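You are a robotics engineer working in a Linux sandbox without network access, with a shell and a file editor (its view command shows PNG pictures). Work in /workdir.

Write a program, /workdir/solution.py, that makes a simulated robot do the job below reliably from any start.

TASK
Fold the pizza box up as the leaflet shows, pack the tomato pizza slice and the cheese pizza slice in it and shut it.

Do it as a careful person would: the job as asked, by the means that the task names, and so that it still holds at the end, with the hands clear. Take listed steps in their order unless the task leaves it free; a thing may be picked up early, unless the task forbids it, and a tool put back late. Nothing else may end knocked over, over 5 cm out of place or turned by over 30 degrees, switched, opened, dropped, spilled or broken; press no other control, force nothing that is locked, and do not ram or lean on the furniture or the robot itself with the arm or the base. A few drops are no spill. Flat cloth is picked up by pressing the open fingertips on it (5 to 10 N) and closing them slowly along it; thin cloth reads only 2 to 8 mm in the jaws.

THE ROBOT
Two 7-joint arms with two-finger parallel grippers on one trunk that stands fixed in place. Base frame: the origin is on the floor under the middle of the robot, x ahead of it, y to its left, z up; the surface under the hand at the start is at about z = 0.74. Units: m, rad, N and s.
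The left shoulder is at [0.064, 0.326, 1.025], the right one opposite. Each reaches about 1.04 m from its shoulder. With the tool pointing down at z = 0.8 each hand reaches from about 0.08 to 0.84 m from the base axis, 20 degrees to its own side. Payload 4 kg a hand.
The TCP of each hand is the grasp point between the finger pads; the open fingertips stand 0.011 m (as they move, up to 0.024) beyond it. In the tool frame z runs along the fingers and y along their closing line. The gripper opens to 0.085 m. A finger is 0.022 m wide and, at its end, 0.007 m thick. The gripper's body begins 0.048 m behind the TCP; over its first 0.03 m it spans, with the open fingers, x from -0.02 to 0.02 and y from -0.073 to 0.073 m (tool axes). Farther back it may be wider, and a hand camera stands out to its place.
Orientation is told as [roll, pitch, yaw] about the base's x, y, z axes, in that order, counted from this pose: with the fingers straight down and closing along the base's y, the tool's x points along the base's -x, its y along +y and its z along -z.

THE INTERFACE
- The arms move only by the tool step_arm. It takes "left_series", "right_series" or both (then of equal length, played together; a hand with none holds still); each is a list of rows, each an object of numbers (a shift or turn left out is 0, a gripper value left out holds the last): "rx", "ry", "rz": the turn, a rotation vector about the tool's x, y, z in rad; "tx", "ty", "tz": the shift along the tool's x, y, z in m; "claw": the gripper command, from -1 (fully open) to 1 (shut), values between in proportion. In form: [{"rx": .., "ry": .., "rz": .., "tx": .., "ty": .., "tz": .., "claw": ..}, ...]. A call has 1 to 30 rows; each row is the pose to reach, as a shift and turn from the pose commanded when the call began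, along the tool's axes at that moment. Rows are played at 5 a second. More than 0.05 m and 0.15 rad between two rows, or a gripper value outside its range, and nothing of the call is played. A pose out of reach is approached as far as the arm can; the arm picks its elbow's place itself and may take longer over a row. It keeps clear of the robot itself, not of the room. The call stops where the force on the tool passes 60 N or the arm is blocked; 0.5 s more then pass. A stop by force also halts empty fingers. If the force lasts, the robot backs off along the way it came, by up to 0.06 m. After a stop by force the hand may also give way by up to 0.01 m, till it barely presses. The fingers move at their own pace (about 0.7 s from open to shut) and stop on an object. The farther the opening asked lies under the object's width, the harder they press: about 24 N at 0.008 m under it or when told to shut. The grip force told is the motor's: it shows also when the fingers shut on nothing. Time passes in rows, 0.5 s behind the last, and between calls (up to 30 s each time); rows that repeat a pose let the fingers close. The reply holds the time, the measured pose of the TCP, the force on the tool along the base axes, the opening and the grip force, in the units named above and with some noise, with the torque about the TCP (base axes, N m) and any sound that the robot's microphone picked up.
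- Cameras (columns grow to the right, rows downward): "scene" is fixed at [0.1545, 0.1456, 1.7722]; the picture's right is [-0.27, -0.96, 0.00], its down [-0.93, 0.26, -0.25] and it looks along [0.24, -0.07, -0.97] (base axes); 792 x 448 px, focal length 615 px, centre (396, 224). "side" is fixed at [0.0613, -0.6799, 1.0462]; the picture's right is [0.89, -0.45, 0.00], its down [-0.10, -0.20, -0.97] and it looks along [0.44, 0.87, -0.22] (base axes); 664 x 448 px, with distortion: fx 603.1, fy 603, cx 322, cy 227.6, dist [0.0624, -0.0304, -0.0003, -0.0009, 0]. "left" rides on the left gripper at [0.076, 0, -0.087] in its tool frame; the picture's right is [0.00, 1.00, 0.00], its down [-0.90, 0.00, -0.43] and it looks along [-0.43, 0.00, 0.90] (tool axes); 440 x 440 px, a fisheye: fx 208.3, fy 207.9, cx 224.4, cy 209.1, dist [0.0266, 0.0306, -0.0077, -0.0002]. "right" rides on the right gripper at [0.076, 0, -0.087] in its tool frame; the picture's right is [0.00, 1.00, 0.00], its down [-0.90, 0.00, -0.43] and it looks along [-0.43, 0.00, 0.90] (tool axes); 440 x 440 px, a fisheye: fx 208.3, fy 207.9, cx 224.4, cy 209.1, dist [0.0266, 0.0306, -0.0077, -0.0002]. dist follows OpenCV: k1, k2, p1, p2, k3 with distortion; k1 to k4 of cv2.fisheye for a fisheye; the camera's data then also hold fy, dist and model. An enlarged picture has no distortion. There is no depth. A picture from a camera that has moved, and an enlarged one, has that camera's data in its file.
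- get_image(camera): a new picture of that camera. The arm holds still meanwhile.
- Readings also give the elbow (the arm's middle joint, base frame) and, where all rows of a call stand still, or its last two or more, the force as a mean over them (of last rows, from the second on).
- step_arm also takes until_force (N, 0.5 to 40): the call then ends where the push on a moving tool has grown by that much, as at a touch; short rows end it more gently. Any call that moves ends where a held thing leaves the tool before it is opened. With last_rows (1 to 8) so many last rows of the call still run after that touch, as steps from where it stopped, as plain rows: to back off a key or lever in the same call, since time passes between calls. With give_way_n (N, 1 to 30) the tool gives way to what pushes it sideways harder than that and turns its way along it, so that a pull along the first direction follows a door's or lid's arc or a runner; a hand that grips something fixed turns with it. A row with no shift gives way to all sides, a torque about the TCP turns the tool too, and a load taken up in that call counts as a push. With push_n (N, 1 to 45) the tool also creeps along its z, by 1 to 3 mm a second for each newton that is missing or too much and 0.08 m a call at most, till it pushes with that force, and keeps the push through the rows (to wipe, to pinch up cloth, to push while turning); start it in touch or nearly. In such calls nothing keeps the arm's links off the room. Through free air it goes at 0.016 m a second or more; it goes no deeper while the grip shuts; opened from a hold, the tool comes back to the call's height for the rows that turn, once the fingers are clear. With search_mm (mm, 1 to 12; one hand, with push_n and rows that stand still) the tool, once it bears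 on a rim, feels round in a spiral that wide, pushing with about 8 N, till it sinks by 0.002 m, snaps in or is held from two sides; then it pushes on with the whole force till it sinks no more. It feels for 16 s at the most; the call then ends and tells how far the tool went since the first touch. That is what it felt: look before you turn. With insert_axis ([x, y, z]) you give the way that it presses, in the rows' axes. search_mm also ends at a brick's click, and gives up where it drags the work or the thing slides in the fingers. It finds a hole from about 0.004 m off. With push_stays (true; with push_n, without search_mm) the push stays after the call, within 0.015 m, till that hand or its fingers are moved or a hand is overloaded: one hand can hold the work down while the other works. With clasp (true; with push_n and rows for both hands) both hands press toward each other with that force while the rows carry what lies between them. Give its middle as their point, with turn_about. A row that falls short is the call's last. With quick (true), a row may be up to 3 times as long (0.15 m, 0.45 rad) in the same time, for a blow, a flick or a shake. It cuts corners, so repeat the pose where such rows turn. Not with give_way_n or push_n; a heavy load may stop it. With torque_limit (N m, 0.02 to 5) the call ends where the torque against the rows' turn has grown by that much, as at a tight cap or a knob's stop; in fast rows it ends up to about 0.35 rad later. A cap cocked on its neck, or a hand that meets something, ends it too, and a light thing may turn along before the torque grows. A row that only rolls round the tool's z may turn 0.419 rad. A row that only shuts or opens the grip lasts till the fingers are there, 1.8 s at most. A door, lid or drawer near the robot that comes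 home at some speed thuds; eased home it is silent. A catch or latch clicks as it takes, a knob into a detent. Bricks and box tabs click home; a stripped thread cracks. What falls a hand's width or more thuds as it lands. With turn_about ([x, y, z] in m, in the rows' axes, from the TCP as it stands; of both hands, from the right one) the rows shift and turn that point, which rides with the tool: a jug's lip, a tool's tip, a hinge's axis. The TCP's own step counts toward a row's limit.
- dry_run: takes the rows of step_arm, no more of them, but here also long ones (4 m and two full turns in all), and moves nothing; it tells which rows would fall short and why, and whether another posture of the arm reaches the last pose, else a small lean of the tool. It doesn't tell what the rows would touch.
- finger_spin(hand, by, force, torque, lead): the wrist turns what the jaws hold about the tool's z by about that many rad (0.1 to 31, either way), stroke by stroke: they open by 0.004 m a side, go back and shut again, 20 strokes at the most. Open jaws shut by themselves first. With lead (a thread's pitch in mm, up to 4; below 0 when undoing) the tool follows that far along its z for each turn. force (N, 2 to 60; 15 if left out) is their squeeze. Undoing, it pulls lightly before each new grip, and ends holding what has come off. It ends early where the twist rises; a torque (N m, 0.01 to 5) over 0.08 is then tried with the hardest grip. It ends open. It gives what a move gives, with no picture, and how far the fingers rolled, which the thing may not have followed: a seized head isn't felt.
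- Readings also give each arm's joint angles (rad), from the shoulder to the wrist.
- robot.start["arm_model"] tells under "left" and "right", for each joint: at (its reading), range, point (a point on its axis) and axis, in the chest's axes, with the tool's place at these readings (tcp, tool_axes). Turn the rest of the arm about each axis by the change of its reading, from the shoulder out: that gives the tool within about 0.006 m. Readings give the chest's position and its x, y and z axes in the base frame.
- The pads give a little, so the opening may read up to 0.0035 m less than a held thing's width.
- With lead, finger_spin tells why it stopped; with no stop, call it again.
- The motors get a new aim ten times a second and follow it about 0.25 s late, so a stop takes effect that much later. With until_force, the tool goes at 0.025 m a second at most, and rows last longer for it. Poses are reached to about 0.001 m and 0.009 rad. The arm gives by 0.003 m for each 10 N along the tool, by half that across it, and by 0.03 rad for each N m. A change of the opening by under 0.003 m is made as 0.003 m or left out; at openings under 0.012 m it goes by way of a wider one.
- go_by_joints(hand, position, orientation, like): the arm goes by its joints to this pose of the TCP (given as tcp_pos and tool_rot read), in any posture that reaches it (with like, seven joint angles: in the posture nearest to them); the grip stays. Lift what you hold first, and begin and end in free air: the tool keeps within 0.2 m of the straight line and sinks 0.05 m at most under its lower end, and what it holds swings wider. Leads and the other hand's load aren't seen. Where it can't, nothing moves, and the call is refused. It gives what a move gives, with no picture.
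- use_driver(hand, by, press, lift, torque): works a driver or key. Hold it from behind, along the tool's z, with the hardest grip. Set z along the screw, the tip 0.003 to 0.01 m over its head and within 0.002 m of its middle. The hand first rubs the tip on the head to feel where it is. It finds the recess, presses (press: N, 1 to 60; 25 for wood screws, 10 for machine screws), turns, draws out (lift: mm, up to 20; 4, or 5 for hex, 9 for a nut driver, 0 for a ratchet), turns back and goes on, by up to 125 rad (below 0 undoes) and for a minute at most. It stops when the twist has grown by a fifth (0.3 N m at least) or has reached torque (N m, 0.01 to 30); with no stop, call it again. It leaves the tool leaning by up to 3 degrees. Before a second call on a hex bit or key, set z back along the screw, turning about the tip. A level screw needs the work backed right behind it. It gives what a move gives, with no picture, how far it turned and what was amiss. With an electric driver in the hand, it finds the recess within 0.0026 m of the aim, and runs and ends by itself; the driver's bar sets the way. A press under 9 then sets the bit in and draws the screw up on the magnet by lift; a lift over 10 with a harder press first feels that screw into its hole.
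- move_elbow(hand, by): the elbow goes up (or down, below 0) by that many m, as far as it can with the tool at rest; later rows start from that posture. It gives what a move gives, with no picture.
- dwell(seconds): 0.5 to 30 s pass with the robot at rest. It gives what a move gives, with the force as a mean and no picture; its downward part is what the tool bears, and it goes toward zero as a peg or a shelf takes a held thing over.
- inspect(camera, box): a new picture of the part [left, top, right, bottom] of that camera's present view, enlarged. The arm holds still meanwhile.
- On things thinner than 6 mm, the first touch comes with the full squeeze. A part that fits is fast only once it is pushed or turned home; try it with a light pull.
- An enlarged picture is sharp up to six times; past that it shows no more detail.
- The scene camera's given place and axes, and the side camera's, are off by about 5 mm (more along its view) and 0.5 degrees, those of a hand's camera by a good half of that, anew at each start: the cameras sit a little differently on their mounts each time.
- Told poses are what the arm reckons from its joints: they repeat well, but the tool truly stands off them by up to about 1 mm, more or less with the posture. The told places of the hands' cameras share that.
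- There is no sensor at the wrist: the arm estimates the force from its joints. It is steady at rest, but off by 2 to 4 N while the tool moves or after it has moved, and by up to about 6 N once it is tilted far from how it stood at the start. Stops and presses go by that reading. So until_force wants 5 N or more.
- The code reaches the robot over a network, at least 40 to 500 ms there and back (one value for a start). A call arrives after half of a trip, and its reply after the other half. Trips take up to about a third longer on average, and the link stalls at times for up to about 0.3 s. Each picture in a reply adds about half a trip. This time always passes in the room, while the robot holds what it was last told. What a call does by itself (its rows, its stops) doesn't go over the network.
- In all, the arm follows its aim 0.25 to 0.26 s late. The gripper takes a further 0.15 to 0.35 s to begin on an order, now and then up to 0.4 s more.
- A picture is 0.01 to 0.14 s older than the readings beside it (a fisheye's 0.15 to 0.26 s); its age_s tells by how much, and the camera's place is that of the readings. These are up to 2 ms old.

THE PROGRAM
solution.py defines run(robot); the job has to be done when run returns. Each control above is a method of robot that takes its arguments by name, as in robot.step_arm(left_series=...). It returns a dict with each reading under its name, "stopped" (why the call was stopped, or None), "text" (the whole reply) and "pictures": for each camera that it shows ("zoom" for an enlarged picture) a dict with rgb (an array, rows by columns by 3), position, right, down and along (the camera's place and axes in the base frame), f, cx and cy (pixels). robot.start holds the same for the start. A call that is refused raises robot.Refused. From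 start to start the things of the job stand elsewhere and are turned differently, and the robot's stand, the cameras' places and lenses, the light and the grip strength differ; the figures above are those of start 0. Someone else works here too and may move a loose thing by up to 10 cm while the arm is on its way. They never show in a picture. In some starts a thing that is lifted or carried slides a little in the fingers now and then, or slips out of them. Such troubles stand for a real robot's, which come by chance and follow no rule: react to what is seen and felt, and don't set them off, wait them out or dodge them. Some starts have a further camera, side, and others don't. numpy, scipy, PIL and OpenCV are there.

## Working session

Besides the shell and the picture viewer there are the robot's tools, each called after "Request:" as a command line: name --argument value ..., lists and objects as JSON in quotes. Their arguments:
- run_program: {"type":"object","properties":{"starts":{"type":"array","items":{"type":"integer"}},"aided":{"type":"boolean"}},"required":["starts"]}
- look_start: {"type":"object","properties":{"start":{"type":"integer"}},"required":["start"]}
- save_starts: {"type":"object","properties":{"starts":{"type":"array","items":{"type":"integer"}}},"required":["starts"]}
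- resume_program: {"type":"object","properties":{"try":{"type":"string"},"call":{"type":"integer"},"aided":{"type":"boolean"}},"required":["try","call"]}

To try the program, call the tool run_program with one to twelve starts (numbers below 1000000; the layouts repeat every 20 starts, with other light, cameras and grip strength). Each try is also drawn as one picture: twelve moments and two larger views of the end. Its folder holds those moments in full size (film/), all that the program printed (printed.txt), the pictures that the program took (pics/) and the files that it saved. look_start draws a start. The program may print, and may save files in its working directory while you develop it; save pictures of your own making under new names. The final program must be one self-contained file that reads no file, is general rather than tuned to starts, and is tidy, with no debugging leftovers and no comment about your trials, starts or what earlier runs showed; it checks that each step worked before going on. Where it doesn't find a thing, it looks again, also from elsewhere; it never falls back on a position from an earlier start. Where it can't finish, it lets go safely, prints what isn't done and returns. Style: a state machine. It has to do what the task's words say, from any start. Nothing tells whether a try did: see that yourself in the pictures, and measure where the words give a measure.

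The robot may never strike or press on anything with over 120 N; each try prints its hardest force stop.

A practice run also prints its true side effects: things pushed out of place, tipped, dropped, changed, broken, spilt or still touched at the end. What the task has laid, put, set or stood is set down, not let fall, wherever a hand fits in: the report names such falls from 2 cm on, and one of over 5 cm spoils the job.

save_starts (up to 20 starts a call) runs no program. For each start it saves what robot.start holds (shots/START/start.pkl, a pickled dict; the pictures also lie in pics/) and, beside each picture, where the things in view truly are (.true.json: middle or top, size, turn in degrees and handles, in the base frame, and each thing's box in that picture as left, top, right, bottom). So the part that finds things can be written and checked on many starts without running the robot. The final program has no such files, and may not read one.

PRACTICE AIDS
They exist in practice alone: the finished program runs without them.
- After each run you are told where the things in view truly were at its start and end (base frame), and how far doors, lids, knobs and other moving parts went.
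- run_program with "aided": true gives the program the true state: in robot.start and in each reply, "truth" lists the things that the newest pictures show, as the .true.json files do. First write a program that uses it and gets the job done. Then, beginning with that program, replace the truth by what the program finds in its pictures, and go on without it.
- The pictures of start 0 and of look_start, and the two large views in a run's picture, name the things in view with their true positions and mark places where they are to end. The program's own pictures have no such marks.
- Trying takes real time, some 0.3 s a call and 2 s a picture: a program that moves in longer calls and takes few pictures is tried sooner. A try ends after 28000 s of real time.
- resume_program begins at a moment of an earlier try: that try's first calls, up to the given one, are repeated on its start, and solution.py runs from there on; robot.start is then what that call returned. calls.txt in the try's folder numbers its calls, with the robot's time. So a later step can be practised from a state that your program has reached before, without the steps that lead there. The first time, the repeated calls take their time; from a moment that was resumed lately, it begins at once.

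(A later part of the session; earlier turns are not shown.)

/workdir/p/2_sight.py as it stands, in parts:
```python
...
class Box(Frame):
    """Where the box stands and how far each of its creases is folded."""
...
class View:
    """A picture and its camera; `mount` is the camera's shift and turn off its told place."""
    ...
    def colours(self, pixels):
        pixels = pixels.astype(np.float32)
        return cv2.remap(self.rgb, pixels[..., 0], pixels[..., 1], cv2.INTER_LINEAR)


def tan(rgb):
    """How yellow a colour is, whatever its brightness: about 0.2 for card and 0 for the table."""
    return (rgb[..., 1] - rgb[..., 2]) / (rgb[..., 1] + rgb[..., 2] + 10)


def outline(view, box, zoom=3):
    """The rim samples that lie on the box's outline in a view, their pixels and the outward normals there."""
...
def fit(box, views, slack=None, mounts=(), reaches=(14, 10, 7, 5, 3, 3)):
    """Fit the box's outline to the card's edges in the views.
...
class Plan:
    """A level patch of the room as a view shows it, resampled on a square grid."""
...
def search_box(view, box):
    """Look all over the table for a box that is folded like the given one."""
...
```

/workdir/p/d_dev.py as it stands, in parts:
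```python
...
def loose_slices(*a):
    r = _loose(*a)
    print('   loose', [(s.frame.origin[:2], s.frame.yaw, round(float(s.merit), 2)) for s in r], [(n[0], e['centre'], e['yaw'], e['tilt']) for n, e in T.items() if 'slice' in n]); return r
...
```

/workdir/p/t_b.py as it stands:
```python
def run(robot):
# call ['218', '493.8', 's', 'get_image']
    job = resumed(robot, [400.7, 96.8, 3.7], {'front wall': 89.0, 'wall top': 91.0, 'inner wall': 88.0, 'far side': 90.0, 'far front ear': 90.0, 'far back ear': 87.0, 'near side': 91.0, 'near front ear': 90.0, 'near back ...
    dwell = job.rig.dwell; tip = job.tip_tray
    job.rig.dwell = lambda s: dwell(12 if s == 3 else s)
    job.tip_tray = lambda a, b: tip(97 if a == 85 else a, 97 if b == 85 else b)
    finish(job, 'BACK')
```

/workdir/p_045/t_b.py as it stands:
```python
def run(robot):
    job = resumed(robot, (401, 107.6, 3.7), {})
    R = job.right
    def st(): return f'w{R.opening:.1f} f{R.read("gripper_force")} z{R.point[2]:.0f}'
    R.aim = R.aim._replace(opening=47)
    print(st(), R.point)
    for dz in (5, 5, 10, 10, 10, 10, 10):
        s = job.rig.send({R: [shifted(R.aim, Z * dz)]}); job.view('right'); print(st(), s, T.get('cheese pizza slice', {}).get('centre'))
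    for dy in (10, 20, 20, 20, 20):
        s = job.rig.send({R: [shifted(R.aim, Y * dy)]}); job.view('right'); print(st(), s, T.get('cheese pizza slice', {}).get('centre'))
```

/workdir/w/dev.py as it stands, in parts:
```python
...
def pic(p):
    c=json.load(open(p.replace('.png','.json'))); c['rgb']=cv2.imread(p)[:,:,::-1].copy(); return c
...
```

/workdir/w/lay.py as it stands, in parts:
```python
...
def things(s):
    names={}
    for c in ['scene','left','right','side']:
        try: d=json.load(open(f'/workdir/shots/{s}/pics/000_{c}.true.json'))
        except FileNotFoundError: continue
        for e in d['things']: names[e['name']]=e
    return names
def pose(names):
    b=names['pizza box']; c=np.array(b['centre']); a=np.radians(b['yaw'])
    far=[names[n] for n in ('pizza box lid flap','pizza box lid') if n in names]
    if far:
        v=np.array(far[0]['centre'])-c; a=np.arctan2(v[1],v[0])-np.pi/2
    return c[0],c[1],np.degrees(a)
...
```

```bash
cd /workdir; cat w/dev.py w/lay.py mk.sh; cat shots/100/pics/000_scene.true.json | head -c 1800; ls shots/100/pics
```

```text
import sys,json,glob,re,numpy as np,cv2,os
ns={}
for f in sys.argv[0:0] or ['1_motion','2_sight','3_job']: exec(compile(open(f'/workdir/p/{f}.py').read(),f,'exec'),ns)
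globals().update(ns)
np.set_printoptions(precision=2,suppress=True,linewidth=200)
def pic(p):
    c=json.load(open(p.replace('.png','.json'))); c['rgb']=cv2.imread(p)[:,:,::-1].copy(); return c
def survey(s):
    d=f'/workdir/runs/040_start{s}'
    if not os.path.exists(d): d=glob.glob(f'/workdir/runs/041_start{s}')[0]
    m=re.search(r'\[\s*([\d.]+)\s+([\d.]+)\s+740\.\s*\] (\S+)',open(d+'/printed.txt').read())
    F=Frame(*map(float,m.groups()))
    g=lambda c:[pic(p) for p in sorted(glob.glob(f'{d}/pics/*_{c}.png'))[1:]]
    return F,g('scene')[0],g('left'),g('right')
def run_views(d):
    """looks of a run: list of (tag, true box, guess, {camera: View}, truth)"""
    pics=[pic(p) for p in sorted(glob.glob(d+'/pics/*.png')) if not os.path.basename(p).startswith('000') and 'zoom' not in p]
    out=[]
    for l,p in zip(open(d+'/views.jsonl'),pics):
        e=json.loads(l); assert np.allclose(e['position'],p['position'],atol=2e-3)
        if not out or out[-1]['tag']!=e['tag'] or e['camera'] in out[-1]['views']: out.append(dict(tag=e['tag'],views={},truth={},guess=Box(*e['guess'][0],e['guess'][1])))
        out[-1]['views'][e['camera']]=View(p,np.array(e['mount'])); out[-1]['true']=Box(*e['pose'],e['folds']); out[-1]['truth'].update({t['name']:t for t in e['truth']})
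    return out
import json,numpy as np
def things(s):
    names={}
    for c in ['scene','left','right','side']:
        try: d=json.load(open(f'/workdir/shots/{s}/pics/000_{c}.true.json'))
        except FileNotFoundError: continue
        for e in d['things']: names[e['name']]=e
    return names
def pose(names):
    b=names['pizza box']; c=np.array(b['centre']); a=np.radians(b['yaw'])
    far=[names[n] for n in ('pizza box lid flap','pizza box lid') if n in names]
    if far:
        v=np.array(far[0]['centre'])-c; a=np.arctan2(v[1],v[0])-np.pi/2
    return c[0],c[1],np.degrees(a)
if __name__=='__main__':
  for s in range(20):
    n=things(s); x,y,yaw=pose(n); a=np.radians(yaw)
    R=np.array([[np.cos(a),-np.sin(a)],[np.sin(a),np.cos(a)]])
    B=lambda p:np.round((np.array(p[:2])-[x,y])@R*1000).astype(int)
    W=lambda P:np.round(R@P/1000+[x,y],2)
    bd=n['pizza board']; ba=np.radians(bd['yaw']-yaw); Rb=np.array([[np.cos(ba),-np.sin(ba)],[np.sin(ba),np.cos(ba)]])
    cor=np.array([[1,1],[1,-1],[-1,1],[-1,-1]])*np.array(bd['size'][:2])*500@Rb.T+B(bd['centre'])
    lf=n.get('leaflet')
    oth={k:B(e['centre']).tolist() for k,e in n.items() if 'pizza' not in k and 'centre' in e and k not in('leaflet','yellow sign','pane holder') and np.linalg.norm(B(e['centre'])-[0,100])<450}
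    print(s,f'{x:.3f} {y:.3f} {yaw:5.1f}','nb',W([-128,115]),'nw',W([-130,230]),'board',B(bd['centre']),f"{(bd['yaw']-yaw+90)%180-90:.0f}",'maxY',cor[:,1].max().round(),'leaf',lf and (B(lf['centre']).tolist(),round(lf['yaw']-yaw)),oth)
#!/bin/bash
cd /workdir; cat p/1_motion.py p/2_sight.py p/3_job.py $(ls p/4_*.py 2>/dev/null) p/d_dev.py p/t_$1.py > solution.py && python3 -m py_compile solution.py
{"time_s": 0.0, "things": [{"name": "pizza box", "centre": [0.419, 0.177, 0.741], "size": [0.163, 0.173, 0.003], "yaw": -14.0, "tilt": 0, "foot_top_z": [0.74, 0.743], "box": [296, 131, 412, 236]}, {"name": "tomato pizza slice", "centre": [0.361, -0.112, 0.757], "size": [0.052, 0.125, 0.018], "yaw": -110.0, "tilt": 0, "foot_top_z": [0.748, 0.766], "box": [466, 206, 522, 272]}, {"name": "pizza box inside", "top": [0.419, 0.179, 0.743], "size": [0.136, 0.136], "yaw": -14.0}, {"name": "cheese pizza slice", "centre": [0.331, -0.195, 0.757], "size": [0.052, 0.125, 0.018], "yaw": -110.0, "tilt": 0, "foot_top_z": [0.748, 0.766], "box": [508, 229, 563, 298]}, {"name": "clear pane", "centre": [0.423, -0.3, 0.794], "size": [0.202, 0.004, 0.1], "yaw": 0.0, "tilt": 0, "foot_top_z": [0.744, 0.844], "box": [591, 163, 623, 280]}, {"name": "leaflet", "centre": [0.661, 0.02, 0.873], "size": [0.42, 0.193, 0.265], "yaw": -98.0, "tilt": 0, "foot_top_z": [0.74, 1.005], "box": [346, 0, 581, 165]}, {"name": "pizza box right back ear", "centre": [0.547, 0.259, 0.741], "handles": [[0.548, 0.28, 0.741]], "moves": "turns", "axis": [0.97, -0.24, 0.0], "pivot": [0.542, 0.233, 0.741], "now": 0.0, "shut_open": [90.0, 0.0], "box": [314, 107, 348, 130]}, {"name": "pizza box back wall", "centre": [0.445, 0.285, 0.741], "moves": "turns", "axis": [0.97, -0.24, 0.0], "pivot": [0.439, 0.261, 0.741], "now": -0.0, "shut_open":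 [90.0, 0.0], "box": [275, 121, 335, 198]}, {"name": "pizza box right side", "centre": [0.522, 0.152, 0.741], "moves": "turns", "axis": [-0.24, -0.97, 0.0], "pivot": [0.498, 0.158, 0.741], "now": 0.0, "shut_open": [90.0, 0.0], "box": [337, 113, 421, 165]}, {"name": "pizza board", "centre": [0.346, -0.153, 0.744], "size": [0.15, 0.17, 0.008], "yaw": 160.0, "tilt": 0, "foot_top_z": [0.74, 0000_left.json
000_left.png
000_left.true.json
000_right.json
000_right.png
000_right.true.json
000_scene.json
000_scene.png
000_scene.true.json
000_side.json
000_side.png
000_side.true.json
```

```bash
cd /workdir/w; cat > off.py <<'E'
from dev import *
from lay import things,pose
for s in range(100,140):
    n=things(s)
    v=View(pic(f'/workdir/shots/{s}/pics/000_scene.png'),np.zeros(9))
    try: tp=np.array(pose(n))*[1000,1000,1]
    except Exception as e: print(s,'no truth',e); continue
    b,share=fit(search_box(v,Box(420,150,0)),[v],reaches=(8,5,3,3))
    T=Box(*tp)
    sl=loose_slices(v,T,(470,-30),330,3.0)
    out=[]
    for f in sl[:3]:
        d={k[0]:np.linalg.norm(np.array(n[k]['centre'][:2])*1000-f.frame.origin[:2]) for k in ('tomato pizza slice','cheese pizza slice') if k in n}
        k=min(d,key=d.get) if d else '?'
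        out.append(f'{k}:{d.get(k,0):.0f} m{f.merit:.2f} r{f.redness:.2f}')
    pl=Plan(v,T.origin[:2]-60,T.origin[:2]+60,4.0)
    print(s,np.round(b.pose-tp,0),f'{share:.2f}','tan',np.round(np.percentile(tan(pl.rgb),[50,90]),2),'rgb',np.median(pl.rgb.reshape(-1,3),axis=0).round(),out)
E
python3 off.py
```

```text
100 [4. 5. 0.] 1.00 tan [0.19 0.19] rgb [186. 140.  94.] ['t:8 m0.92 r0.10', 'c:7 m0.89 r-0.19']
101 [ 5.  7. -1.] 0.84 tan [0.17 0.17] rgb [207. 166. 117.] ['t:10 m0.90 r0.06', 'c:9 m0.86 r-0.26']
102 [ 3. -4.  0.] 0.86 tan [0.17 0.17] rgb [183. 147. 103.] ['t:4 m0.80 r0.07', 'c:4 m0.79 r-0.26']
103 [ 1. -3. -0.] 0.90 tan [0.17 0.18] rgb [182. 143. 100.] ['c:6 m0.85 r-0.19', 't:7 m0.82 r0.08']
104 [-1. 12. -0.] 0.96 tan [0.19 0.19] rgb [200. 153. 104.] ['c:11 m0.85 r-0.24', 't:14 m0.82 r0.06']
105 [ 0. -1.  0.] 0.86 tan [0.17 0.17] rgb [174. 138.  97.] ['c:1 m0.78 r-0.23', 't:2 m0.75 r0.04']
106 [-4. -3. -0.] 1.00 tan [0.17 0.17] rgb [205. 162. 114.] ['c:6 m0.82 r-0.23', 't:6 m0.81 r0.10']
107 [-6.  2.  0.] 1.00 tan [0.17 0.17] rgb [195. 164. 115.] ['c:6 m0.76 r-0.23', 't:8 m0.69 r0.04']
108 [ 3. 12. -0.] 0.92 tan [0.16 0.16] rgb [164. 125.  90.] ['t:12 m0.89 r0.14', 'c:10 m0.82 r-0.15']
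109 [ 0. -4.  0.] 0.79 tan [0.2 0.2] rgb [176. 134.  88.] ['t:3 m0.89 r0.07', 'c:2 m0.87 r-0.23']
110 [ 4.  1. -0.] 0.86 tan [0.17 0.18] rgb [180. 143.  99.] ['t:4 m0.87 r0.07', 'c:3 m0.86 r-0.21']
111 [ 1.  2. -0.] 0.95 tan [0.17 0.18] rgb [202. 151. 105.] ['c:2 m0.78 r-0.21', 't:2 m0.73 r0.10']
112 [-5.  5. -0.] 0.67 tan [0.16 0.17] rgb [189. 153. 109.] ['t:8 m0.81 r0.10', 'c:7 m0.80 r-0.20']
113 [ 3. -2.  0.] 1.00 tan [0.14 0.15] rgb [166. 131.  97.] ['t:2 m0.93 r0.14']
114 [-9.  2.  0.] 0.81 tan [0.15 0.15] rgb [151. 125.  92.] ['c:10 m0.85 r-0.25', 't:12 m0.79 r0.06']
115 [ 5.  5. -0.] 1.00 tan [0.17 0.17] rgb [161. 124.  87.] ['c:7 m0.92 r-0.16', 't:7 m0.91 r0.12']
116 [ 6. -3.  0.] 0.88 tan [0.17 0.18] rgb [190. 147. 103.] ['c:6 m0.84 r-0.15', 't:6 m0.83 r0.09']
117 [ 0.  0. -0.] 0.93 tan [0.19 0.19] rgb [168. 124.  83.] ['t:3 m0.91 r0.10', 'c:2 m0.90 r-0.19']
118 [-3.  1.  0.] 0.96 tan [0.18 0.18] rgb [163. 126.  86.] ['c:3 m0.89 r-0.22']
119 [-1.  8. -0.] 0.84 tan [0.13 0.13] rgb [189. 158. 122.] ['t:8 m0.91 r0.11', 'c:7 m0.87 r-0.19']
120 [5. 5. 0.] 1.00 tan [0.19 0.19] rgb [192. 138.  92.] ['t:8 m0.88 r0.11', 'c:9 m0.84 r-0.19']
121 [ 6. -8.  0.] 0.97 tan [0.19 0.2 ] rgb [195. 152. 101.] ['t:7 m0.81 r0.06', 'c:7 m0.79 r-0.27']
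122 [ 0. 12.  0.] 0.83 tan [0.16 0.16] rgb [165. 133.  95.] ['c:10 m0.82 r-0.22', 't:10 m0.82 r0.09']
123 [-1. -1.  0.] 0.88 tan [0.18 0.18] rgb [161. 121.  82.] ['c:3 m0.89 r-0.19', 't:4 m0.80 r0.10']
124 [2. 2. 1.] 0.99 tan [0.19 0.19] rgb [144. 109.  73.] ['c:3 m0.87 r-0.22', 't:5 m0.86 r0.10']
125 [ 0.  2. -0.] 0.58 tan [0.18 0.19] rgb [154. 114.  77.] ['c:1 m0.70 r-0.14']
126 [-4.  4. -0.] 0.95 tan [0.17 0.18] rgb [192. 147. 102.] ['c:5 m0.83 r-0.22', 't:4 m0.77 r0.11']
127 [-3.  3.  0.] 0.90 tan [0.18 0.18] rgb [195. 152. 105.] ['c:4 m0.85 r-0.19', 't:4 m0.66 r0.09']
128 [-7. -6.  0.] 0.92 tan [0.18 0.18] rgb [177. 135.  93.] ['c:3 m0.71 r-0.17', 't:7 m0.71 r0.09']
129 [ 3. -4. -0.] 0.99 tan [0.19 0.19] rgb [169. 131.  89.] ['t:6 m0.80 r0.04', 'c:8 m0.73 r-0.26']
130 [ 7. -2. -0.] 1.00 tan [0.17 0.18] rgb [160. 124.  86.] ['t:4 m0.86 r0.09', 'c:6 m0.82 r-0.24']
131 [-2.  3. -0.] 0.89 tan [0.18 0.19] rgb [204. 152. 104.] ['c:3 m0.84 r-0.22', 't:3 m0.80 r0.10']
132 [ 1. -3. -0.] 0.82 tan [0.18 0.18] rgb [168. 129.  88.] ['t:5 m0.85 r0.09', 'c:4 m0.85 r-0.23']
133 [  1. -10.  -0.] 0.80 tan [0.19 0.19] rgb [186. 138.  92.] ['c:11 m0.90 r-0.21', 't:10 m0.89 r0.10']
134 [-4. -2. -0.] 0.82 tan [0.18 0.19] rgb [161. 121.  82.] ['c:3 m0.91 r-0.18', 't:4 m0.89 r0.13']
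135 [-2. -4.  0.] 0.90 tan [0.15 0.16] rgb [144. 117.  85.] ['t:4 m0.91 r0.09', 'c:4 m0.89 r-0.24']
136 [ 6. -6.  0.] 0.98 tan [0.18 0.18] rgb [183. 137.  94.] ['c:6 m0.86 r-0.19', 't:6 m0.81 r0.10']
137 [ 7. -5. -1.] 0.92 tan [0.19 0.19] rgb [183. 141.  95.] ['t:6 m0.85 r0.07', 'c:9 m0.82 r-0.24']
138 [ 3.  9. -0.] 0.89 tan [0.15 0.16] rgb [167. 128.  93.] ['c:8 m0.88 r-0.21', 't:10 m0.83 r0.12']
139 [ 2.  2. -0.] 0.96 tan [0.14 0.14] rgb [173. 143. 106.] ['t:2 m0.88 r0.09', 'c:2 m0.86 r-0.23']
```

```bash
cd /workdir/w; cat > off2.py <<'E'
from dev import *
from lay import things,pose
rows=[]
for s in list(range(0,20))+list(range(100,140)):
    n=things(s)
    tp=np.array(pose(n))*[1000,1000,1]; T=Box(*tp)
    o=[]
    for c in ('scene','left','right'):
        v=View(pic(f'/workdir/shots/{s}/pics/000_{c}.png'),np.zeros(9))
        k,px,nm=outline(v,T)
        inn=v.colours((px-nm*6)[None])[0]; out=v.colours((px+nm*8)[None])[0]
        b,share=fit(T,[v],reaches=(8,5,3,3))
        o+= [np.percentile(tan(inn),70),np.percentile(tan(out),40),np.median(out[:,1]),share]
    rows.append([s]+o)
r=np.array(rows)
for j,c in enumerate(('scene','left','right')):
    for k,nm in enumerate(('card','table','bright','share')):
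        col=r[:,1+4*j+k]; i=np.argsort(col)
        print(c,nm,[(int(r[a,0]),round(col[a],3)) for a in i[:4]],'med',round(np.median(col),3),[(int(r[a,0]),round(col[a],3)) for a in i[-4:]])
E
python3 off2.py | sed 's/np.float64//g'
```

```text
scene card [(119, (0.126)), (139, (0.138)), (113, (0.142)), (13, (0.142))] med 0.172 [(7, (0.194)), (109, (0.195)), (5, (0.196)), (10, (0.201))]
scene table [(119, (-0.023)), (139, (-0.017)), (13, (-0.015)), (113, (-0.011))] med 0.016 [(6, (0.038)), (7, (0.04)), (5, (0.041)), (10, (0.044))]
scene bright [(125, (97.768)), (117, (134.606)), (138, (141.009)), (13, (142.301))] med 165.55 [(1, (202.054)), (106, (209.957)), (9, (249.92)), (2, (252.32))]
scene share [(125, (0.585)), (112, (0.678)), (12, (0.758)), (7, (0.767))] med 0.921 [(106, (1.0)), (107, (1.0)), (120, (1.0)), (130, (1.0))]
left card [(119, (0.131)), (13, (0.133)), (113, (0.144)), (138, (0.144))] med 0.171 [(132, (0.192)), (118, (0.194)), (11, (0.196)), (129, (0.196))]
left table [(13, (-0.019)), (119, (-0.013)), (138, (-0.006)), (113, (-0.006))] med 0.018 [(2, (0.038)), (11, (0.04)), (132, (0.04)), (129, (0.048))]
left bright [(117, (94.997)), (120, (123.485)), (130, (130.881)), (8, (131.167))] med 150.681 [(101, (177.359)), (103, (177.877)), (107, (206.798)), (9, (212.833))]
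left share [(8, (0.502)), (18, (0.645)), (126, (0.716)), (107, (0.72))] med 0.956 [(135, (1.0)), (131, (1.0)), (137, (1.0)), (136, (1.0))]
right card [(135, (0.119)), (119, (0.121)), (138, (0.133)), (13, (0.134))] med 0.172 [(118, (0.191)), (120, (0.196)), (2, (0.198)), (124, (0.205))]
right table [(135, (-0.032)), (119, (-0.022)), (13, (-0.018)), (138, (-0.015))] med 0.021 [(6, (0.043)), (118, (0.044)), (2, (0.046)), (124, (0.056))]
right bright [(120, (92.824)), (6, (102.689)), (106, (113.883)), (118, (117.86))] med 142.156 [(107, (180.345)), (1, (181.012)), (9, (181.459)), (114, (187.183))]
right share [(137, (0.783)), (6, (0.787)), (117, (0.802)), (126, (0.808))] med 0.968 [(8, (1.0)), (122, (1.0)), (120, (1.0)), (128, (1.0))]
```

```bash
cd /workdir/w; python3 -c "
import cv2,numpy as np
ims=[cv2.imread(f'/workdir/shots/{s}/pics/000_scene.png') for s in (125,119,117,112)]
cv2.imwrite('a.png',np.vstack([np.hstack(ims[:2]),np.hstack(ims[2:])]))"
```

```text
(no output)
```

View /workdir/w/a.png

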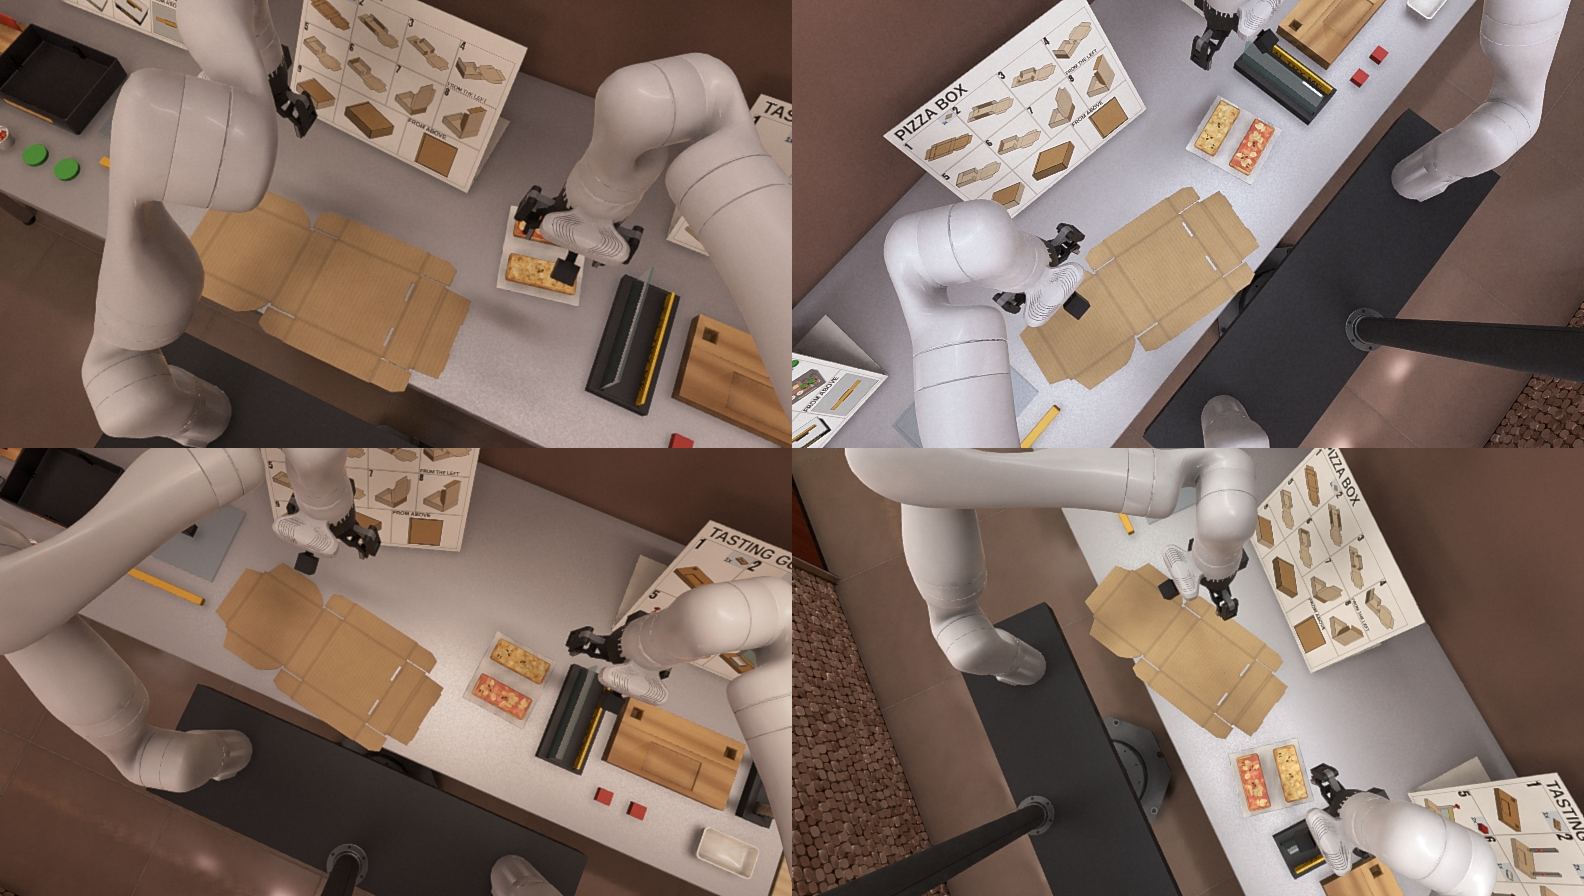

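```bash
cd /workdir; ls runs | tail -22; cat p/d_dev.py | sed -n 1,142p
```

```text
058_start27
059_start27
060_start27
061_start33
062_start27
062_start28
062_start29
062_start32
062_start33
062_start34
063_start29
064_start29
065_start35
065_start36
065_start37
065_start38
065_start39
065_start49
066_start35
067_start49
068_start49
069_start49


# ================================================================ development overlay
import time as _time
np.set_printoptions(precision=1, suppress=True, linewidth=200)
TRUE = {'far side': 'right side', 'near side': 'left side', 'far front ear': 'right front ear', 'near front ear': 'left front ear',
        'far back ear': 'right back ear', 'near back ear': 'left back ear', 'far wing': 'right lid wing', 'near wing': 'left lid wing', 'flap': 'lid flap'}
SHORT = dict(zip(NAMES, 'base fw top in bw lid flap fS fFE fBE fW nS nFE nBE nW'.split()))
T = {}
def show(folds): return ' '.join(f'{SHORT[n]}={v:.0f}' for n, v in folds.items() if abs(v) > 0.6)
def truth_box(old):
    if 'pizza box' not in T: return old
    c = np.array(T['pizza box']['centre']) * 1000; yaw = T['pizza box']['yaw']
    folds = {n: T['pizza box ' + TRUE.get(n, n)]['now'] for n in NAMES[1:] if 'pizza box ' + TRUE.get(n, n) in T}
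    ax = [np.array(T[k]['axis']) for k in ('pizza box back wall',) if k in T]
    yaw = (yaw - old.yaw + 90) % 180 - 90 + old.yaw
    return Box(c[0], c[1], yaw, old.folds | folds)
PIC = [0]
def _view(self, camera):
    r = self.rig.robot.get_image(camera=camera)
    if self.rig.reply['time'] != PIC[0]: T.clear()
    PIC[0] = self.rig.reply['time']
    for e in r.get('truth', []): T[e['name']] = e
    if 'truth' in r:
        import json
        b = truth_box(self.box)
        with open('views.jsonl', 'a') as f: f.write(json.dumps(dict(camera=camera, position=list(map(float, r['pictures'][camera]['position'])), tag=TAG[0], pose=b.pose.tolist(), folds=b.folds, truth=r['truth'], guess=[self.box.pose.tolist(), self.box.folds], mount=self.mounts[camera].tolist())) + '\n')
    return View(r['pictures'][camera], self.mounts[camera])
Job.view = _view
TAG = ['']
def tell(job, tag, cams=()):
    if cams: T.clear()
    for c in cams: job.view(c)
    b = truth_box(job.box)
    print(f'[{job.rig.reply["time"]:.0f}s] {tag}: true', b.pose, 'tilt', T.get('pizza box', {}).get('tilt'), 'est-true', job.box.pose - b.pose, show(b.folds), 'clicks', job.rig.clicks)
    return b
def hull(aim):
    w = aim.opening / 2; L = tip_length(aim.opening); k = 45 + 28 * aim.opening / 85
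    return [((-11, -w - 12.5, L - 37), (11, w + 12.5, L)), ((-20, -k, -48), (20, k, L - 37)), ((-38, -38, -200), (38, 38, -48)), ((38, -20, -107), (96, 20, -70))]
def gap(a, b):
    best = 1e9
    for lo, hi in hull(a):
        g = np.stack(np.meshgrid(*[np.linspace(l, h, int((h - l) / 12) + 2) for l, h in zip(lo, hi)]), -1).reshape(-1, 3)
        p = (g @ a.axes.T + a.point - b.point) @ b.axes
        for lo2, hi2 in hull(b): best = min(best, np.linalg.norm(np.maximum(np.maximum(lo2 - p, p - hi2), 0), axis=1).min())
    return best
_send = Rig.send
def send(self, rows, **options):
    stopped = _send(self, rows, **options)
    if stopped and 'left the tool' not in stopped: print('   STOP', TAG[0], stopped[:70])
    if JOB[0]:
        import traceback
        who = [f for f in traceback.extract_stack() if f.name not in ('go', 'move', 'send', 'logged', 'grip')][-1]
        with open('moves.txt', 'a') as f: f.write(f'{self.reply["time"]:.1f} {TAG[0]} {who.name}:{who.lineno} {"".join(h.name[0] for h in rows)}{state_line(self)} {(stopped or "")[:60]} {self.reply.get("heard") or ""}\n')
    return stopped
Rig.send = send
_press = Job.press
def press(self, hand, aim, force):
    f0 = hand.read('wrist_force'); _press(self, hand, aim, force)
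    print('   press', hand.name, f'depth {(aim.point - hand.aim.point)[2]:.1f}', 'F', hand.read('wrist_force') - f0, 'give', hand.give)
Job.press = press
_measure = measure
def measure(box, views, guesses=()):
    b, share = _measure(box, views, guesses)
    t = truth_box(b)
    if len(views) == 1: print(f'   glance {share:.2f}', b.pose - box.pose, 'true-est', t.pose - box.pose)
    elif box.folds['base'] and share < .6: print(f'   (tipped {share:.2f})')
    else: print(f'[{JOB[0].rig.reply["time"]:.0f}s] {TAG[0]} {share:.2f} at', b.pose, 'err', b.pose - t.pose, '| true', show(t.folds), '| off', show({n: b.folds[n] - t.folds[n] for n in t.folds if abs(b.folds[n] - t.folds[n]) > 3 and 'ear' not in n.split()}), 'clicks', JOB[0].rig.clicks)
    return b, share
_attempt = attempt; JOB = [None]
def attempt(job, state, step):
    TAG[0] = state.name; JOB[0] = job; _attempt(job, state, step)
    if state.name == 'FIND': print('   mounts', *job.mounts.values())
    if state.name == 'PLACE':
        best = job.room.best_place(*job.needs())
        print('   best', best, f'{job.room.cost(best, *job.needs()):.1f} now {job.room.cost(job.box.pose, *job.needs()):.1f}')
    if 'EARS' in state.name: print('   ears', [ear_angle(job.views, job.box, n) for n in NAMES if 'ear' in n.split()])
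    if state.name == 'PACK':
        print('   packed', [(job.box.local(s.frame.origin)[:2], s.frame.yaw, round(float(s.merit), 2)) for s in job.packed()], [(n[0], job.box.local(np.array(e['centre']) * 1000), e['yaw'], e['tilt']) for n, e in T.items() if 'slice' in n])
    if state.name == 'SHUT':
        b = job.box
        job.rig.move({job.left: [b.tips((0, 150, 90), tool(90), 85)], job.right: [b.tips((0, -120, 90), tool(-90), 85)]}, rest=1); job.view('left'); job.view('right')
        job.rig.move({job.left: [b.tips((-80, 20, 90), tool(180), 85)], job.right: [b.tips((100, -120, 150), tool(-45), 85)]}, rest=1); job.view('left'); job.view('right')
        job.hover()
_loose = loose_slices
def loose_slices(*a):
    r = _loose(*a)
    print('   loose', [(s.frame.origin[:2], s.frame.yaw, round(float(s.merit), 2)) for s in r], [(n[0], e['centre'], e['yaw'], e['tilt']) for n, e in T.items() if 'slice' in n]); return r
_grasp = Job.grasp_slice
def grasp(self, frame):
    _grasp(self, frame); print('   grasp', self.right.opening, self.right.read('gripper_force'))
Job.grasp_slice = grasp
_call = Rig.call
def call(self, name, **a):
    r = _call(self, name, **a)
    if self.reply.get('heard'): print('   heard', TAG[0], self.reply['heard'])
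    return r
def state_line(rig):
    b = JOB[0].box; s = ''
    for h in rig.hands:
        tip = b.local(h.point + h.axes[:, 2] * tip_length(h.opening))
        s += f' {h.name[0].upper()} {tip} w{h.opening:.0f} g{h.give @ b.axes} F{(h.read("wrist_force") @ b.axes).round()}'
    return re.sub(r' +', ' ', s).replace('[ ', '[')
Rig.call = call

def resumed(robot, pose, folds, mounts=None, clicks=0):
    job = Job(robot); JOB[0] = job; job.box = Box(*pose, folds); job.calibrated = True; job.rig.clicks = clicks
    for m, v in zip(job.mounts.values(), mounts or ()): m[:] = v
    return job
def trace(job, cams=('scene',), zoom=None):
    """log every move"""
    _move = Rig.move
    def move(self, ways, **k):
        r = _move(self, ways, **k); b = job.box
        for c in cams: job.view(c)
        t = truth_box(b); s = f'{self.reply["time"]:.0f}s'
        for h in self.hands:
            tip = b.local(h.point + h.axes[:, 2] * tip_length(h.opening))
            s += f' {h.name[0].upper() if h in ways else h.name[0]} {tip} w{h.opening:.0f} g{h.give @ b.axes} F{(h.read("wrist_force") @ b.axes).round()}'
        print(s, '|', b.local(t.origin)[:2], show({n: v for n, v in t.folds.items() if abs(v - b.folds[n]) > 2.5}))
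        return r
    Rig.move = move
TRAYF = {'far side': 88, 'near side': 88, 'far front ear': 87, 'near front ear': 87, 'far back ear': 87, 'near back ear': 87}
_lift = Job.lift_edge
def lift_edge(self, hand, *a):
    go = hand.go; log = []
    def logged(*w, **k):
        r = go(*w, **k)
        if k: log.append(f'{(hand.give @ self.box.axes @ a[2]):.1f}/{(hand.read("wrist_force") @ self.box.axes @ a[2]):.0f}N')
        return r
    hand.go = logged
    try: _lift(self, hand, *a)
    finally:
        del hand.go; self.view('scene'); t = truth_box(self.box)
        print('   lift', hand.name, *log, 'box', self.box.local(t.origin)[:2], show({n: v for n, v in t.folds.items() if abs(v - self.box.folds[n]) > 2.5 and 'ear' not in n.split()}))
Job.lift_edge = lift_edge
_run = run
def finish(job, name):
    job.park(); job.room = Room(job.view('scene'), job.box); job.drags = 1; job.top_is_flat = True; job.look()
    g = globals(); keep = g['Job']; g['ORDER'] = ORDER[[s.name for s in ORDER].index(name):]
    g['Job'] = lambda robot: job
    _run(job.rig.robot)
```

```bash
cd /workdir; for d in runs/062_start28 runs/065_start36; do echo $d; n=$(grep -n -i "force" $d/moves.txt | head -1 | cut -d: -f1); sed -n "$((n-9)),$((n+2))p" $d/moves.txt | cut -c1-330; done
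```

```text
runs/062_start28
48.6 FIND rise:664 lr L [-25.8 30.8 213.2] w85 g[0.3 -0.1 0.1] F[-1. -0. 1.] R [-43.9 -168.2 213.8] w85 g[-0.2 0. 0.7] F[-1. 0. -0.]  
50.0 FIND hover:687 lr L [-0.2 99.8 199.5] w85 g[-0.2 -0.2 -0.5] F[0. -1. 1.] R [-0. -100.3 200. ] w85 g[-0. -0.2 0. ] F[-1. 0. 1.]  
53.5 FAR_SIDE fold_side:862 lr L [109.8 100.1 129.9] w50 g[-0.2 0. -0.2] F[0. -0. 1.] R [-40.1 -49.7 130.1] w0 g[-0.1 0.2 0.1] F[-1. 1. 1.]  
54.7 FAR_SIDE hold:737 r L [109.7 100. 129.9] w50 g[-0.2 -0.1 -0.2] F[0. -1. 1.] R [-40. -50.1 75. ] w0 g[0. -0.1 0. ] F[-1. 0. -1.]  
58.0 FAR_SIDE hold:739 r L [109.7 100. 129.9] w50 g[-0.2 -0.1 -0.2] F[0. -1. 1.] R [-40.8 -49.8 9.7] w0 g[-0.8 0.2 -0.3] F[-0. 0. 3.]  
60.0 FAR_SIDE press:731 r L [109.5 99.9 130.1] w50 g[-0.4 -0.1 0. ] F[0. -1. 1.] R [-39.8 -49.8 2.4] w0 g[0.1 0.2 9.4] F[-4. -4. 16.]  
61.0 FAR_SIDE press:733 r L [109.3 99.7 130.3] w50 g[-0.6 -0.3 0.2] F[0. -1. 1.] R [-39.5 -49.4 2.2] w0 g[0.4 0.6 19.2] F[-7. -9. 31.]  
62.4 FAR_SIDE fold_up:826 l L [110.5 -50.7 77.9] w50 g[-0.1 -0.8 0.2] F[0. -1. 1.] R [-39.4 -49.3 2.2] w0 g[0.5 0.7 19.2] F[-7. -8. 30.]  
63.4 FAR_SIDE lift_edge:843 l L [109.1 -50.8 11.1] w50 g[-1.5 -0.9 0.4] F[1. -1. 1.] R [-39.4 -49.3 2.1] w0 g[0.5 0.7 19.1] F[-7. -8. 31.]  
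65.8 FAR_SIDE lift_edge:845 l L [100.7 -48.7 2.9] w51 g[0. 0. 0.] F[0. -0. 1.] R [-40. -48.2 2.8] w0 g[0. 0. 0.] F[0. -0. 2.] stopped in row 8 (right hand): the force on the tool passed  
68.0 FAR_SIDE let_go:1153 lr L [101.8 -48.5 5.8] w63 g[0.8 0.2 0.1] F[-0. -0. 2.] R [-40.3 -48.1 2.7] w12 g[-0.2 0.1 0.4] F[-0. 1. 2.]  
69.8 FAR_SIDE rise:664 lr L [100.9 -48.3 207. ] w63 g[-0.1 0.4 0.9] F[0. -1. 0.] R [-39.7 -47.9 200.2] w12 g[0.3 0.3 0.5] F[1. 1. 1.]  
runs/065_start36
106.3 PLACE hover:687 lr L [-0.6 100. 200.4] w85 g[-0.6 0.1 0.5] F[1. 1. 1.] R [-0.2 -99.8 199.7] w85 g[-0.3 0.2 -0.2] F[-1. 0. 0.]  
111.5 FAR_SIDE fold_side:863 lr L [109.7 99.2 129.3] w50 g[-0.3 -0.7 -0.7] F[0. 1. 0.] R [-40. -49.6 129.9] w0 g[-0.1 0.4 -0.1] F[-0. 0. 1.]  
112.9 FAR_SIDE hold:737 r L [109.6 99.5 129.7] w50 g[-0.4 -0.4 -0.3] F[0. 1. 0.] R [-40.3 -49.8 74.6] w0 g[-0.4 0.2 -0.4] F[0. -0. 0.]  
116.9 FAR_SIDE hold:739 r L [109.6 99.5 129.7] w50 g[-0.4 -0.4 -0.3] F[0. 1. 0.] R [-40.3 -50.1 9.5] w0 g[-0.4 -0.1 -0.5] F[-0. -0. 2.]  
118.9 FAR_SIDE press:731 r L [109.4 99.5 129.9] w50 g[-0.6 -0.4 -0.1] F[0. 1. 0.] R [-39.8 -49.4 2.8] w0 g[0. 0.5 9.8] F[-2. -5. 18.]  
120.1 FAR_SIDE press:733 r L [109.3 99.4 130.1] w50 g[-0.8 -0.6 0.1] F[0. 1. 0.] R [-39.8 -49.4 2.6] w0 g[-0.1 0.5 18.5] F[-5. -10. 31.]  
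121.7 FAR_SIDE fold_up:827 l L [110.4 -50. 76.7] w50 g[-0.2 -0.1 -0.9] F[1. 0. -0.] R [-39.8 -49.3 2.6] w0 g[0. 0.6 18.5] F[-5. -10. 31.]  
123.7 FAR_SIDE lift_edge:844 l L [110.8 -50.3 11. ] w50 g[0.2 -0.4 0.4] F[1. 1. 1.] R [-39.7 -49.1 2.6] w0 g[0.1 0.8 18.5] F[-4. -10. 31.]  
126.7 FAR_SIDE lift_edge:846 l L [99.9 -48.2 4.4] w53 g[9.3 1.8 2.9] F[15. 2. 1.] R [-41.1 -47.5 2.2] w0 g[-1.2 2.5 18.1] F[-6. -7. 30.]  
128.0 FAR_SIDE lift_edge:849 l L [99.1 -48.6 3.1] w50 g[0. 0. 0.] F[-2. 2. 1.] R [-41.5 -47.4 3.1] w0 g[0. 0. 0.] F[-1. -0. 2.] stopped in row 2 (right hand): the force on the tool passed  
131.4 FAR_SIDE let_go:1160 lr L [98.9 -49.4 5.7] w62 g[-0.5 -0.8 -0.1] F[-2. 2. 1.] R [-41.3 -47.3 2.9] w12 g[0.2 0. 0.3] F[-0. 0. 2.]  
133.5 FAR_SIDE rise:664 lr L [98.1 -48. 206.4] w62 g[-1.2 0.6 0.5] F[-1. 1. 1.] R [-41.4 -47.1 199.5] w12 g[0.1 0.2 -0.2] F[-0. 1. 0.]  
```

```bash
cd /workdir; ls runs/062_start28 runs/065_start36; grep -il "hardest" -r runs/062_start28 runs/065_start36 | head; grep -rh "STOP" runs/0[456]*/printed.txt | sort | uniq -c | sort -rn | head -20; grep -h -i "passed" runs/0[456]*/calls.txt | head
```

```text
runs/062_start28:
calls.txt
film
film.png
moves.txt
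pics
printed.txt
solution.py
views.jsonl

runs/065_start36:
calls.txt
film
film.png
moves.txt
pics
printed.txt
solution.py
views.jsonl
     15    STOP BACK_EARS stopped in row 3 (right hand): the held thing left the tool; the commanded pose is now the measured one
     13    STOP FRONT_EARS stopped in row 3 (left hand): the held thing left the tool; the commanded pose is now the measured one
      8    STOP PACK stopped in row 5 (right hand): the held thing left the tool; the commanded pose is now the measured one
      6    STOP SHUT stopped in row 3 (right hand): the held thing left the tool; the commanded pose is now the measured one
      6    STOP  stopped in row 4 (right hand): the held thing left the tool; the commanded pose is now the measured one
      3    STOP PACK stopped in row 1 (right hand): the held thing left the tool; the commanded pose is now the measured one
      3    STOP FRONT_EARS stopped in row 2 (left hand): the held thing left the tool; the commanded pose is now the measured one
      3    STOP FRONT stopped in row 9 (right hand): the held thing left the tool; the commanded pose is now the measured one
      2    STOP PACK stopped in row 3 (right hand): the held thing left the tool; the commanded pose is now the measured one
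      2    STOP FRONT stopped in row 9 (right hand): the force on the tool passed its limit at 62 N (the readings are from after the stop); the commanded pose is now the me
      2    STOP FRONT stopped in row 8 (right hand): the held thing left the tool; the commanded pose is now the measured one
      2    STOP FRONT stopped in row 5 (right hand): the held thing left the tool; the commanded pose is now the measured one
      2    STOP FRONT stopped in row 4 (right hand): the held thing left the tool; the commanded pose is now the measured one
      2    STOP FRONT stopped in row 3 (right hand): the held thing left the tool; the commanded pose is now the measured one
      1    STOP front ears stopped in row 3 (left hand): the held thing left the tool; the commanded pose is now the measured one
      1    STOP drag stopped in row 7 (left hand): the held thing left the tool; the commanded pose is now the measured one
      1    STOP drag stopped in row 3 (left hand): the held thing left the tool; the commanded pose is now the measured one
      1    STOP back ears stopped in row 3 (right hand): the held thing left the tool; the commanded pose is now the measured one
      1    STOP PACK stopped in row 17 (right hand): the held thing left the tool; the commanded pose is now the measured one
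      1    STOP FRONT_EARS stopped in row 8 (right hand): the held thing left the tool; the commanded pose is now the measured one
```

```bash
cd /workdir; grep -h "Trouble\|passed" runs/06[25]*/printed.txt | cut -c1-200; grep -h "lift" runs/06[25]*/printed.txt | head -40 | cut -c1-150
```

```text
   STOP FAR_SIDE stopped in row 8 (right hand): the force on the tool passed its limit 
Trouble while folding up the far side wall: stopped in row 8 (right hand): the force on the tool passed its limit at 60 N (the readings are from after the stop); the commanded pose is now the measured
   STOP FAR_SIDE stopped in row 2 (right hand): the force on the tool passed its limit 
Trouble while folding up the far side wall: stopped in row 2 (right hand): the force on the tool passed its limit at 60 N (the readings are from after the stop); the commanded pose is now the measured
Trouble while packing the two slices: the load has slipped out of the fingers
   lift left 10.4/16N 6.6/10N box [-1.6  2.4] fS=18
   lift right 12.7/16N 8.1/12N box [-0.3  0. ] nS=20
   lift right 12.2/17N 8.6/12N box [0.3 0.5] in=12
   lift left 9.5/16N 6.0/10N box [-2.2 13.2] fW=17
   lift right 12.3/13N 10.0/12N box [ 0.6 11.6] nW=20
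   lift left 12.1/22N 7.7/12N box [-0.1 12.4] in=96 flap=20
   lift left box [-5.5  3.1] 
   lift left 9.8/17N 6.6/10N box [-1.5  2.3] fS=19
   lift right 11.9/14N 10.1/13N box [-0.8  0.3] nS=18
   lift right 11.1/16N 8.7/13N box [0.9 0.7] in=10
   lift left 9.7/19N 5.4/10N box [-0.6 12.9] top=85 fW=20
   lift right 11.5/13N 10.6/13N box [ 0.  10.7] top=85 in=94 nW=18
   lift left 11.4/17N 6.5/10N box [-0.1 10.8] top=84 in=95 flap=20
   lift left 9.9/16N 6.8/9N box [-0.7  2. ] fS=17
   lift right 10.9/12N 9.7/12N box [ 0.7 -0.3] nS=19
   lift right 12.1/19N 9.5/17N box [1.5 0.4] in=12
   lift left 11.1/16N 8.1/11N box [-0.1 11.8] top=72 fW=18
   lift right 9.8/13N 9.5/10N box [ 0.7 11. ] top=72 in=106 nW=15
   lift left 12.6/20N 8.7/14N box [ 0.6 10.4] top=72 in=106 flap=19
   lift left 10.9/16N 6.1/8N box [-1.2  2.8] fS=20
   lift right 11.8/14N 9.6/14N box [-0.5  1. ] nS=19
   lift right 12.1/15N 8.3/13N box [-0.1  1. ] in=13
   lift left 9.8/14N 6.8/7N box [-3.5 14.3] fW=17
   lift right 12.2/13N 11.9/13N box [-0.8 11.6] top=74 in=105 nW=18
   lift left 12.8/19N 7.8/12N box [-0.3 12.5] top=74 in=105 flap=20
   lift left 11.0/17N 7.1/10N box [-1.4  2.7] fS=20
   lift right 11.9/12N 11.6/12N box [-0.3 -0.2] nS=18
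   lift right 11.4/17N 9.1/15N box [1.9 1.6] in=10
   lift left 10.0/17N 5.7/12N box [-1.5 13.5] top=85 in=94 fW=19
   lift right 11.3/13N 11.3/12N box [ 1.  10.5] top=85 in=94 nW=16
   lift left 12.6/20N 6.9/11N box [ 0.5 12. ] top=85 in=94 flap=21
   lift left 10.6/17N 6.2/9N box [-2.2  2.8] fS=20
   lift right 12.5/15N 9.7/14N box [-0.8  0.8] nS=20
   lift right 11.7/16N 8.2/11N box [0.8 1.5] in=12
   lift left 10.9/16N 7.7/10N box [-1.9 14.7] top=82 in=97 fW=18
   lift right 12.6/13N 10.6/12N box [-0.4 12.3] nW=20
   lift left 13.5/24N 8.2/15N box [ 0.3 13.6] in=98 flap=21
   lift left 11.6/19N 6.8/10N box [-0.7  3.3] fS=20
   lift right 12.4/20N 8.2/14N box [-0.9  0. ] nS=19
   lift right 11.6/13N 9.1/14N box [0.7 0.7] in=10
```

```bash
cd /workdir; cat w/tb.sh; cat w/brief.py; cat w/sub.py; grep -n "" runs/062_start28/calls.txt | sed -n 28,48p | cut -c1-120; head -12 runs/062_start28/printed.txt | cut -c1-260
```

```text
#!/bin/bash
# w/tb.sh RUN TAG [nth] <<< body
cd /workdir; (echo 'def run(robot):'; python3 w/res.py "$@"; cat) > p/t_b.py; grep '# call' p/t_b.py; ./mk.sh b
import re,glob,sys
for d in sorted(glob.glob(f'/workdir/runs/{sys.argv[1]}_*')):
    out=[];last=None
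    for l in open(d+'/printed.txt'):
        m=re.match(r'\[(\d+)s\] (\w+) ([\d.]+)',l)
        if m and m.group(1)!=last:
            last=m.group(1); t=re.search(r'top=(\d+)',l)
            out.append(m.group(2).replace('_','')[:6].lower()+(':'+t.group(1) if t and m.group(2) in('FRONT','TOP','FLAP') else ''))
        if re.match('Trouble|Giving|   STOP',l): out.append('\n   <<'+l.strip()[:130]+'>>\n  ')
        if 'heard' in l: out.append('['+l.split(None,2)[2].strip()+']')
    print(d.split('_')[-1],' '.join(out))
def sub(f,a,b,n=1):
    s=open(f).read(); assert s.count(a)>=1,(f,a)
    if n: assert s.count(a)==n,(f,a,s.count(a))
    open(f,'w').write(s.replace(a,b))
def between(f,a,b,new):
    s=open(f).read(); i=s.index(a); k=s.index(b,i); open(f,'w').write(s[:i]+new+s[k:])
m='/workdir/p/1_motion.py'; j='/workdir/p/3_job.py'; st='/workdir/p/4_states.py'; si='/workdir/p/2_sight.py'; dv='/workdir/p/d_dev.py'
28:28 58.0 s step_arm
29:29 60.0 s step_arm
30:30 61.0 s step_arm
31:31 62.4 s step_arm
32:32 63.4 s step_arm
33:33 65.8 s step_arm
34:34 65.9 s get_image
35:35 68.0 s step_arm
36:36 69.8 s step_arm
37:37 70.8 s step_arm
38:38 72.6 s step_arm
39:39 72.7 s get_image
40:40 72.9 s get_image
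41:41 74.8 s step_arm
42:42 76.0 s step_arm
43:43 76.1 s get_image
44:44 79.4 s step_arm
45:45 81.2 s step_arm
46:46 82.2 s step_arm
47:47 83.6 s step_arm
48:48 85.3 s step_arm
[50s] FIND 0.92 at [468.7 231.4   5. ] err [-0.3 -0.6  0. ] | true  | off  clicks 0
   mounts [ 1.8 -0.1 -3.2 -0.1  0.1  0.   0.1 -0.9  0. ] [ 0.5 -0.3 -3.6  0.3  0.2 -0.2 -0.1  1.   0. ] [-0.9  1.4 -0.1 -0.5 -0.1  0.3 -0.  -0.  -0. ]
   glance 0.54 [-0.8 -0.1  0.1] true-est [ 0.3  0.6 -0. ]
   press right depth 20.0 F [-6.4 -9.5 27.9] give [ 0.3  0.6 19.2]
   STOP FAR_SIDE stopped in row 8 (right hand): the force on the tool passed its limit 
   lift left box [-5.5  3.1] 
Trouble while folding up the far side wall: stopped in row 8 (right hand): the force on the tool passed its limit at 60 N (the readings are from after the stop); the commanded pose is now the measured one
[73s] FAR_SIDE 0.91 at [462.7 233.9   5.2] err [-0.3 -0.1  0.2] | true  | off  clicks 0
   glance 0.55 [-0.4  0.3 -0. ] true-est [ 0.3  0.1 -0.2]
   press right depth 18.0 F [-5.3 -8.9 27.1] give [-0.1  1.1 17.3]
   lift left 9.8/17N 6.6/10N box [-1.5  2.3] fS=19
[121s] FAR_SIDE 0.94 at [460.8 235.8   5.6] err [-0.2 -1.2 -0.4] | true fS=88 fFE=-16 fBE=-16 | off  clicks 0
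```

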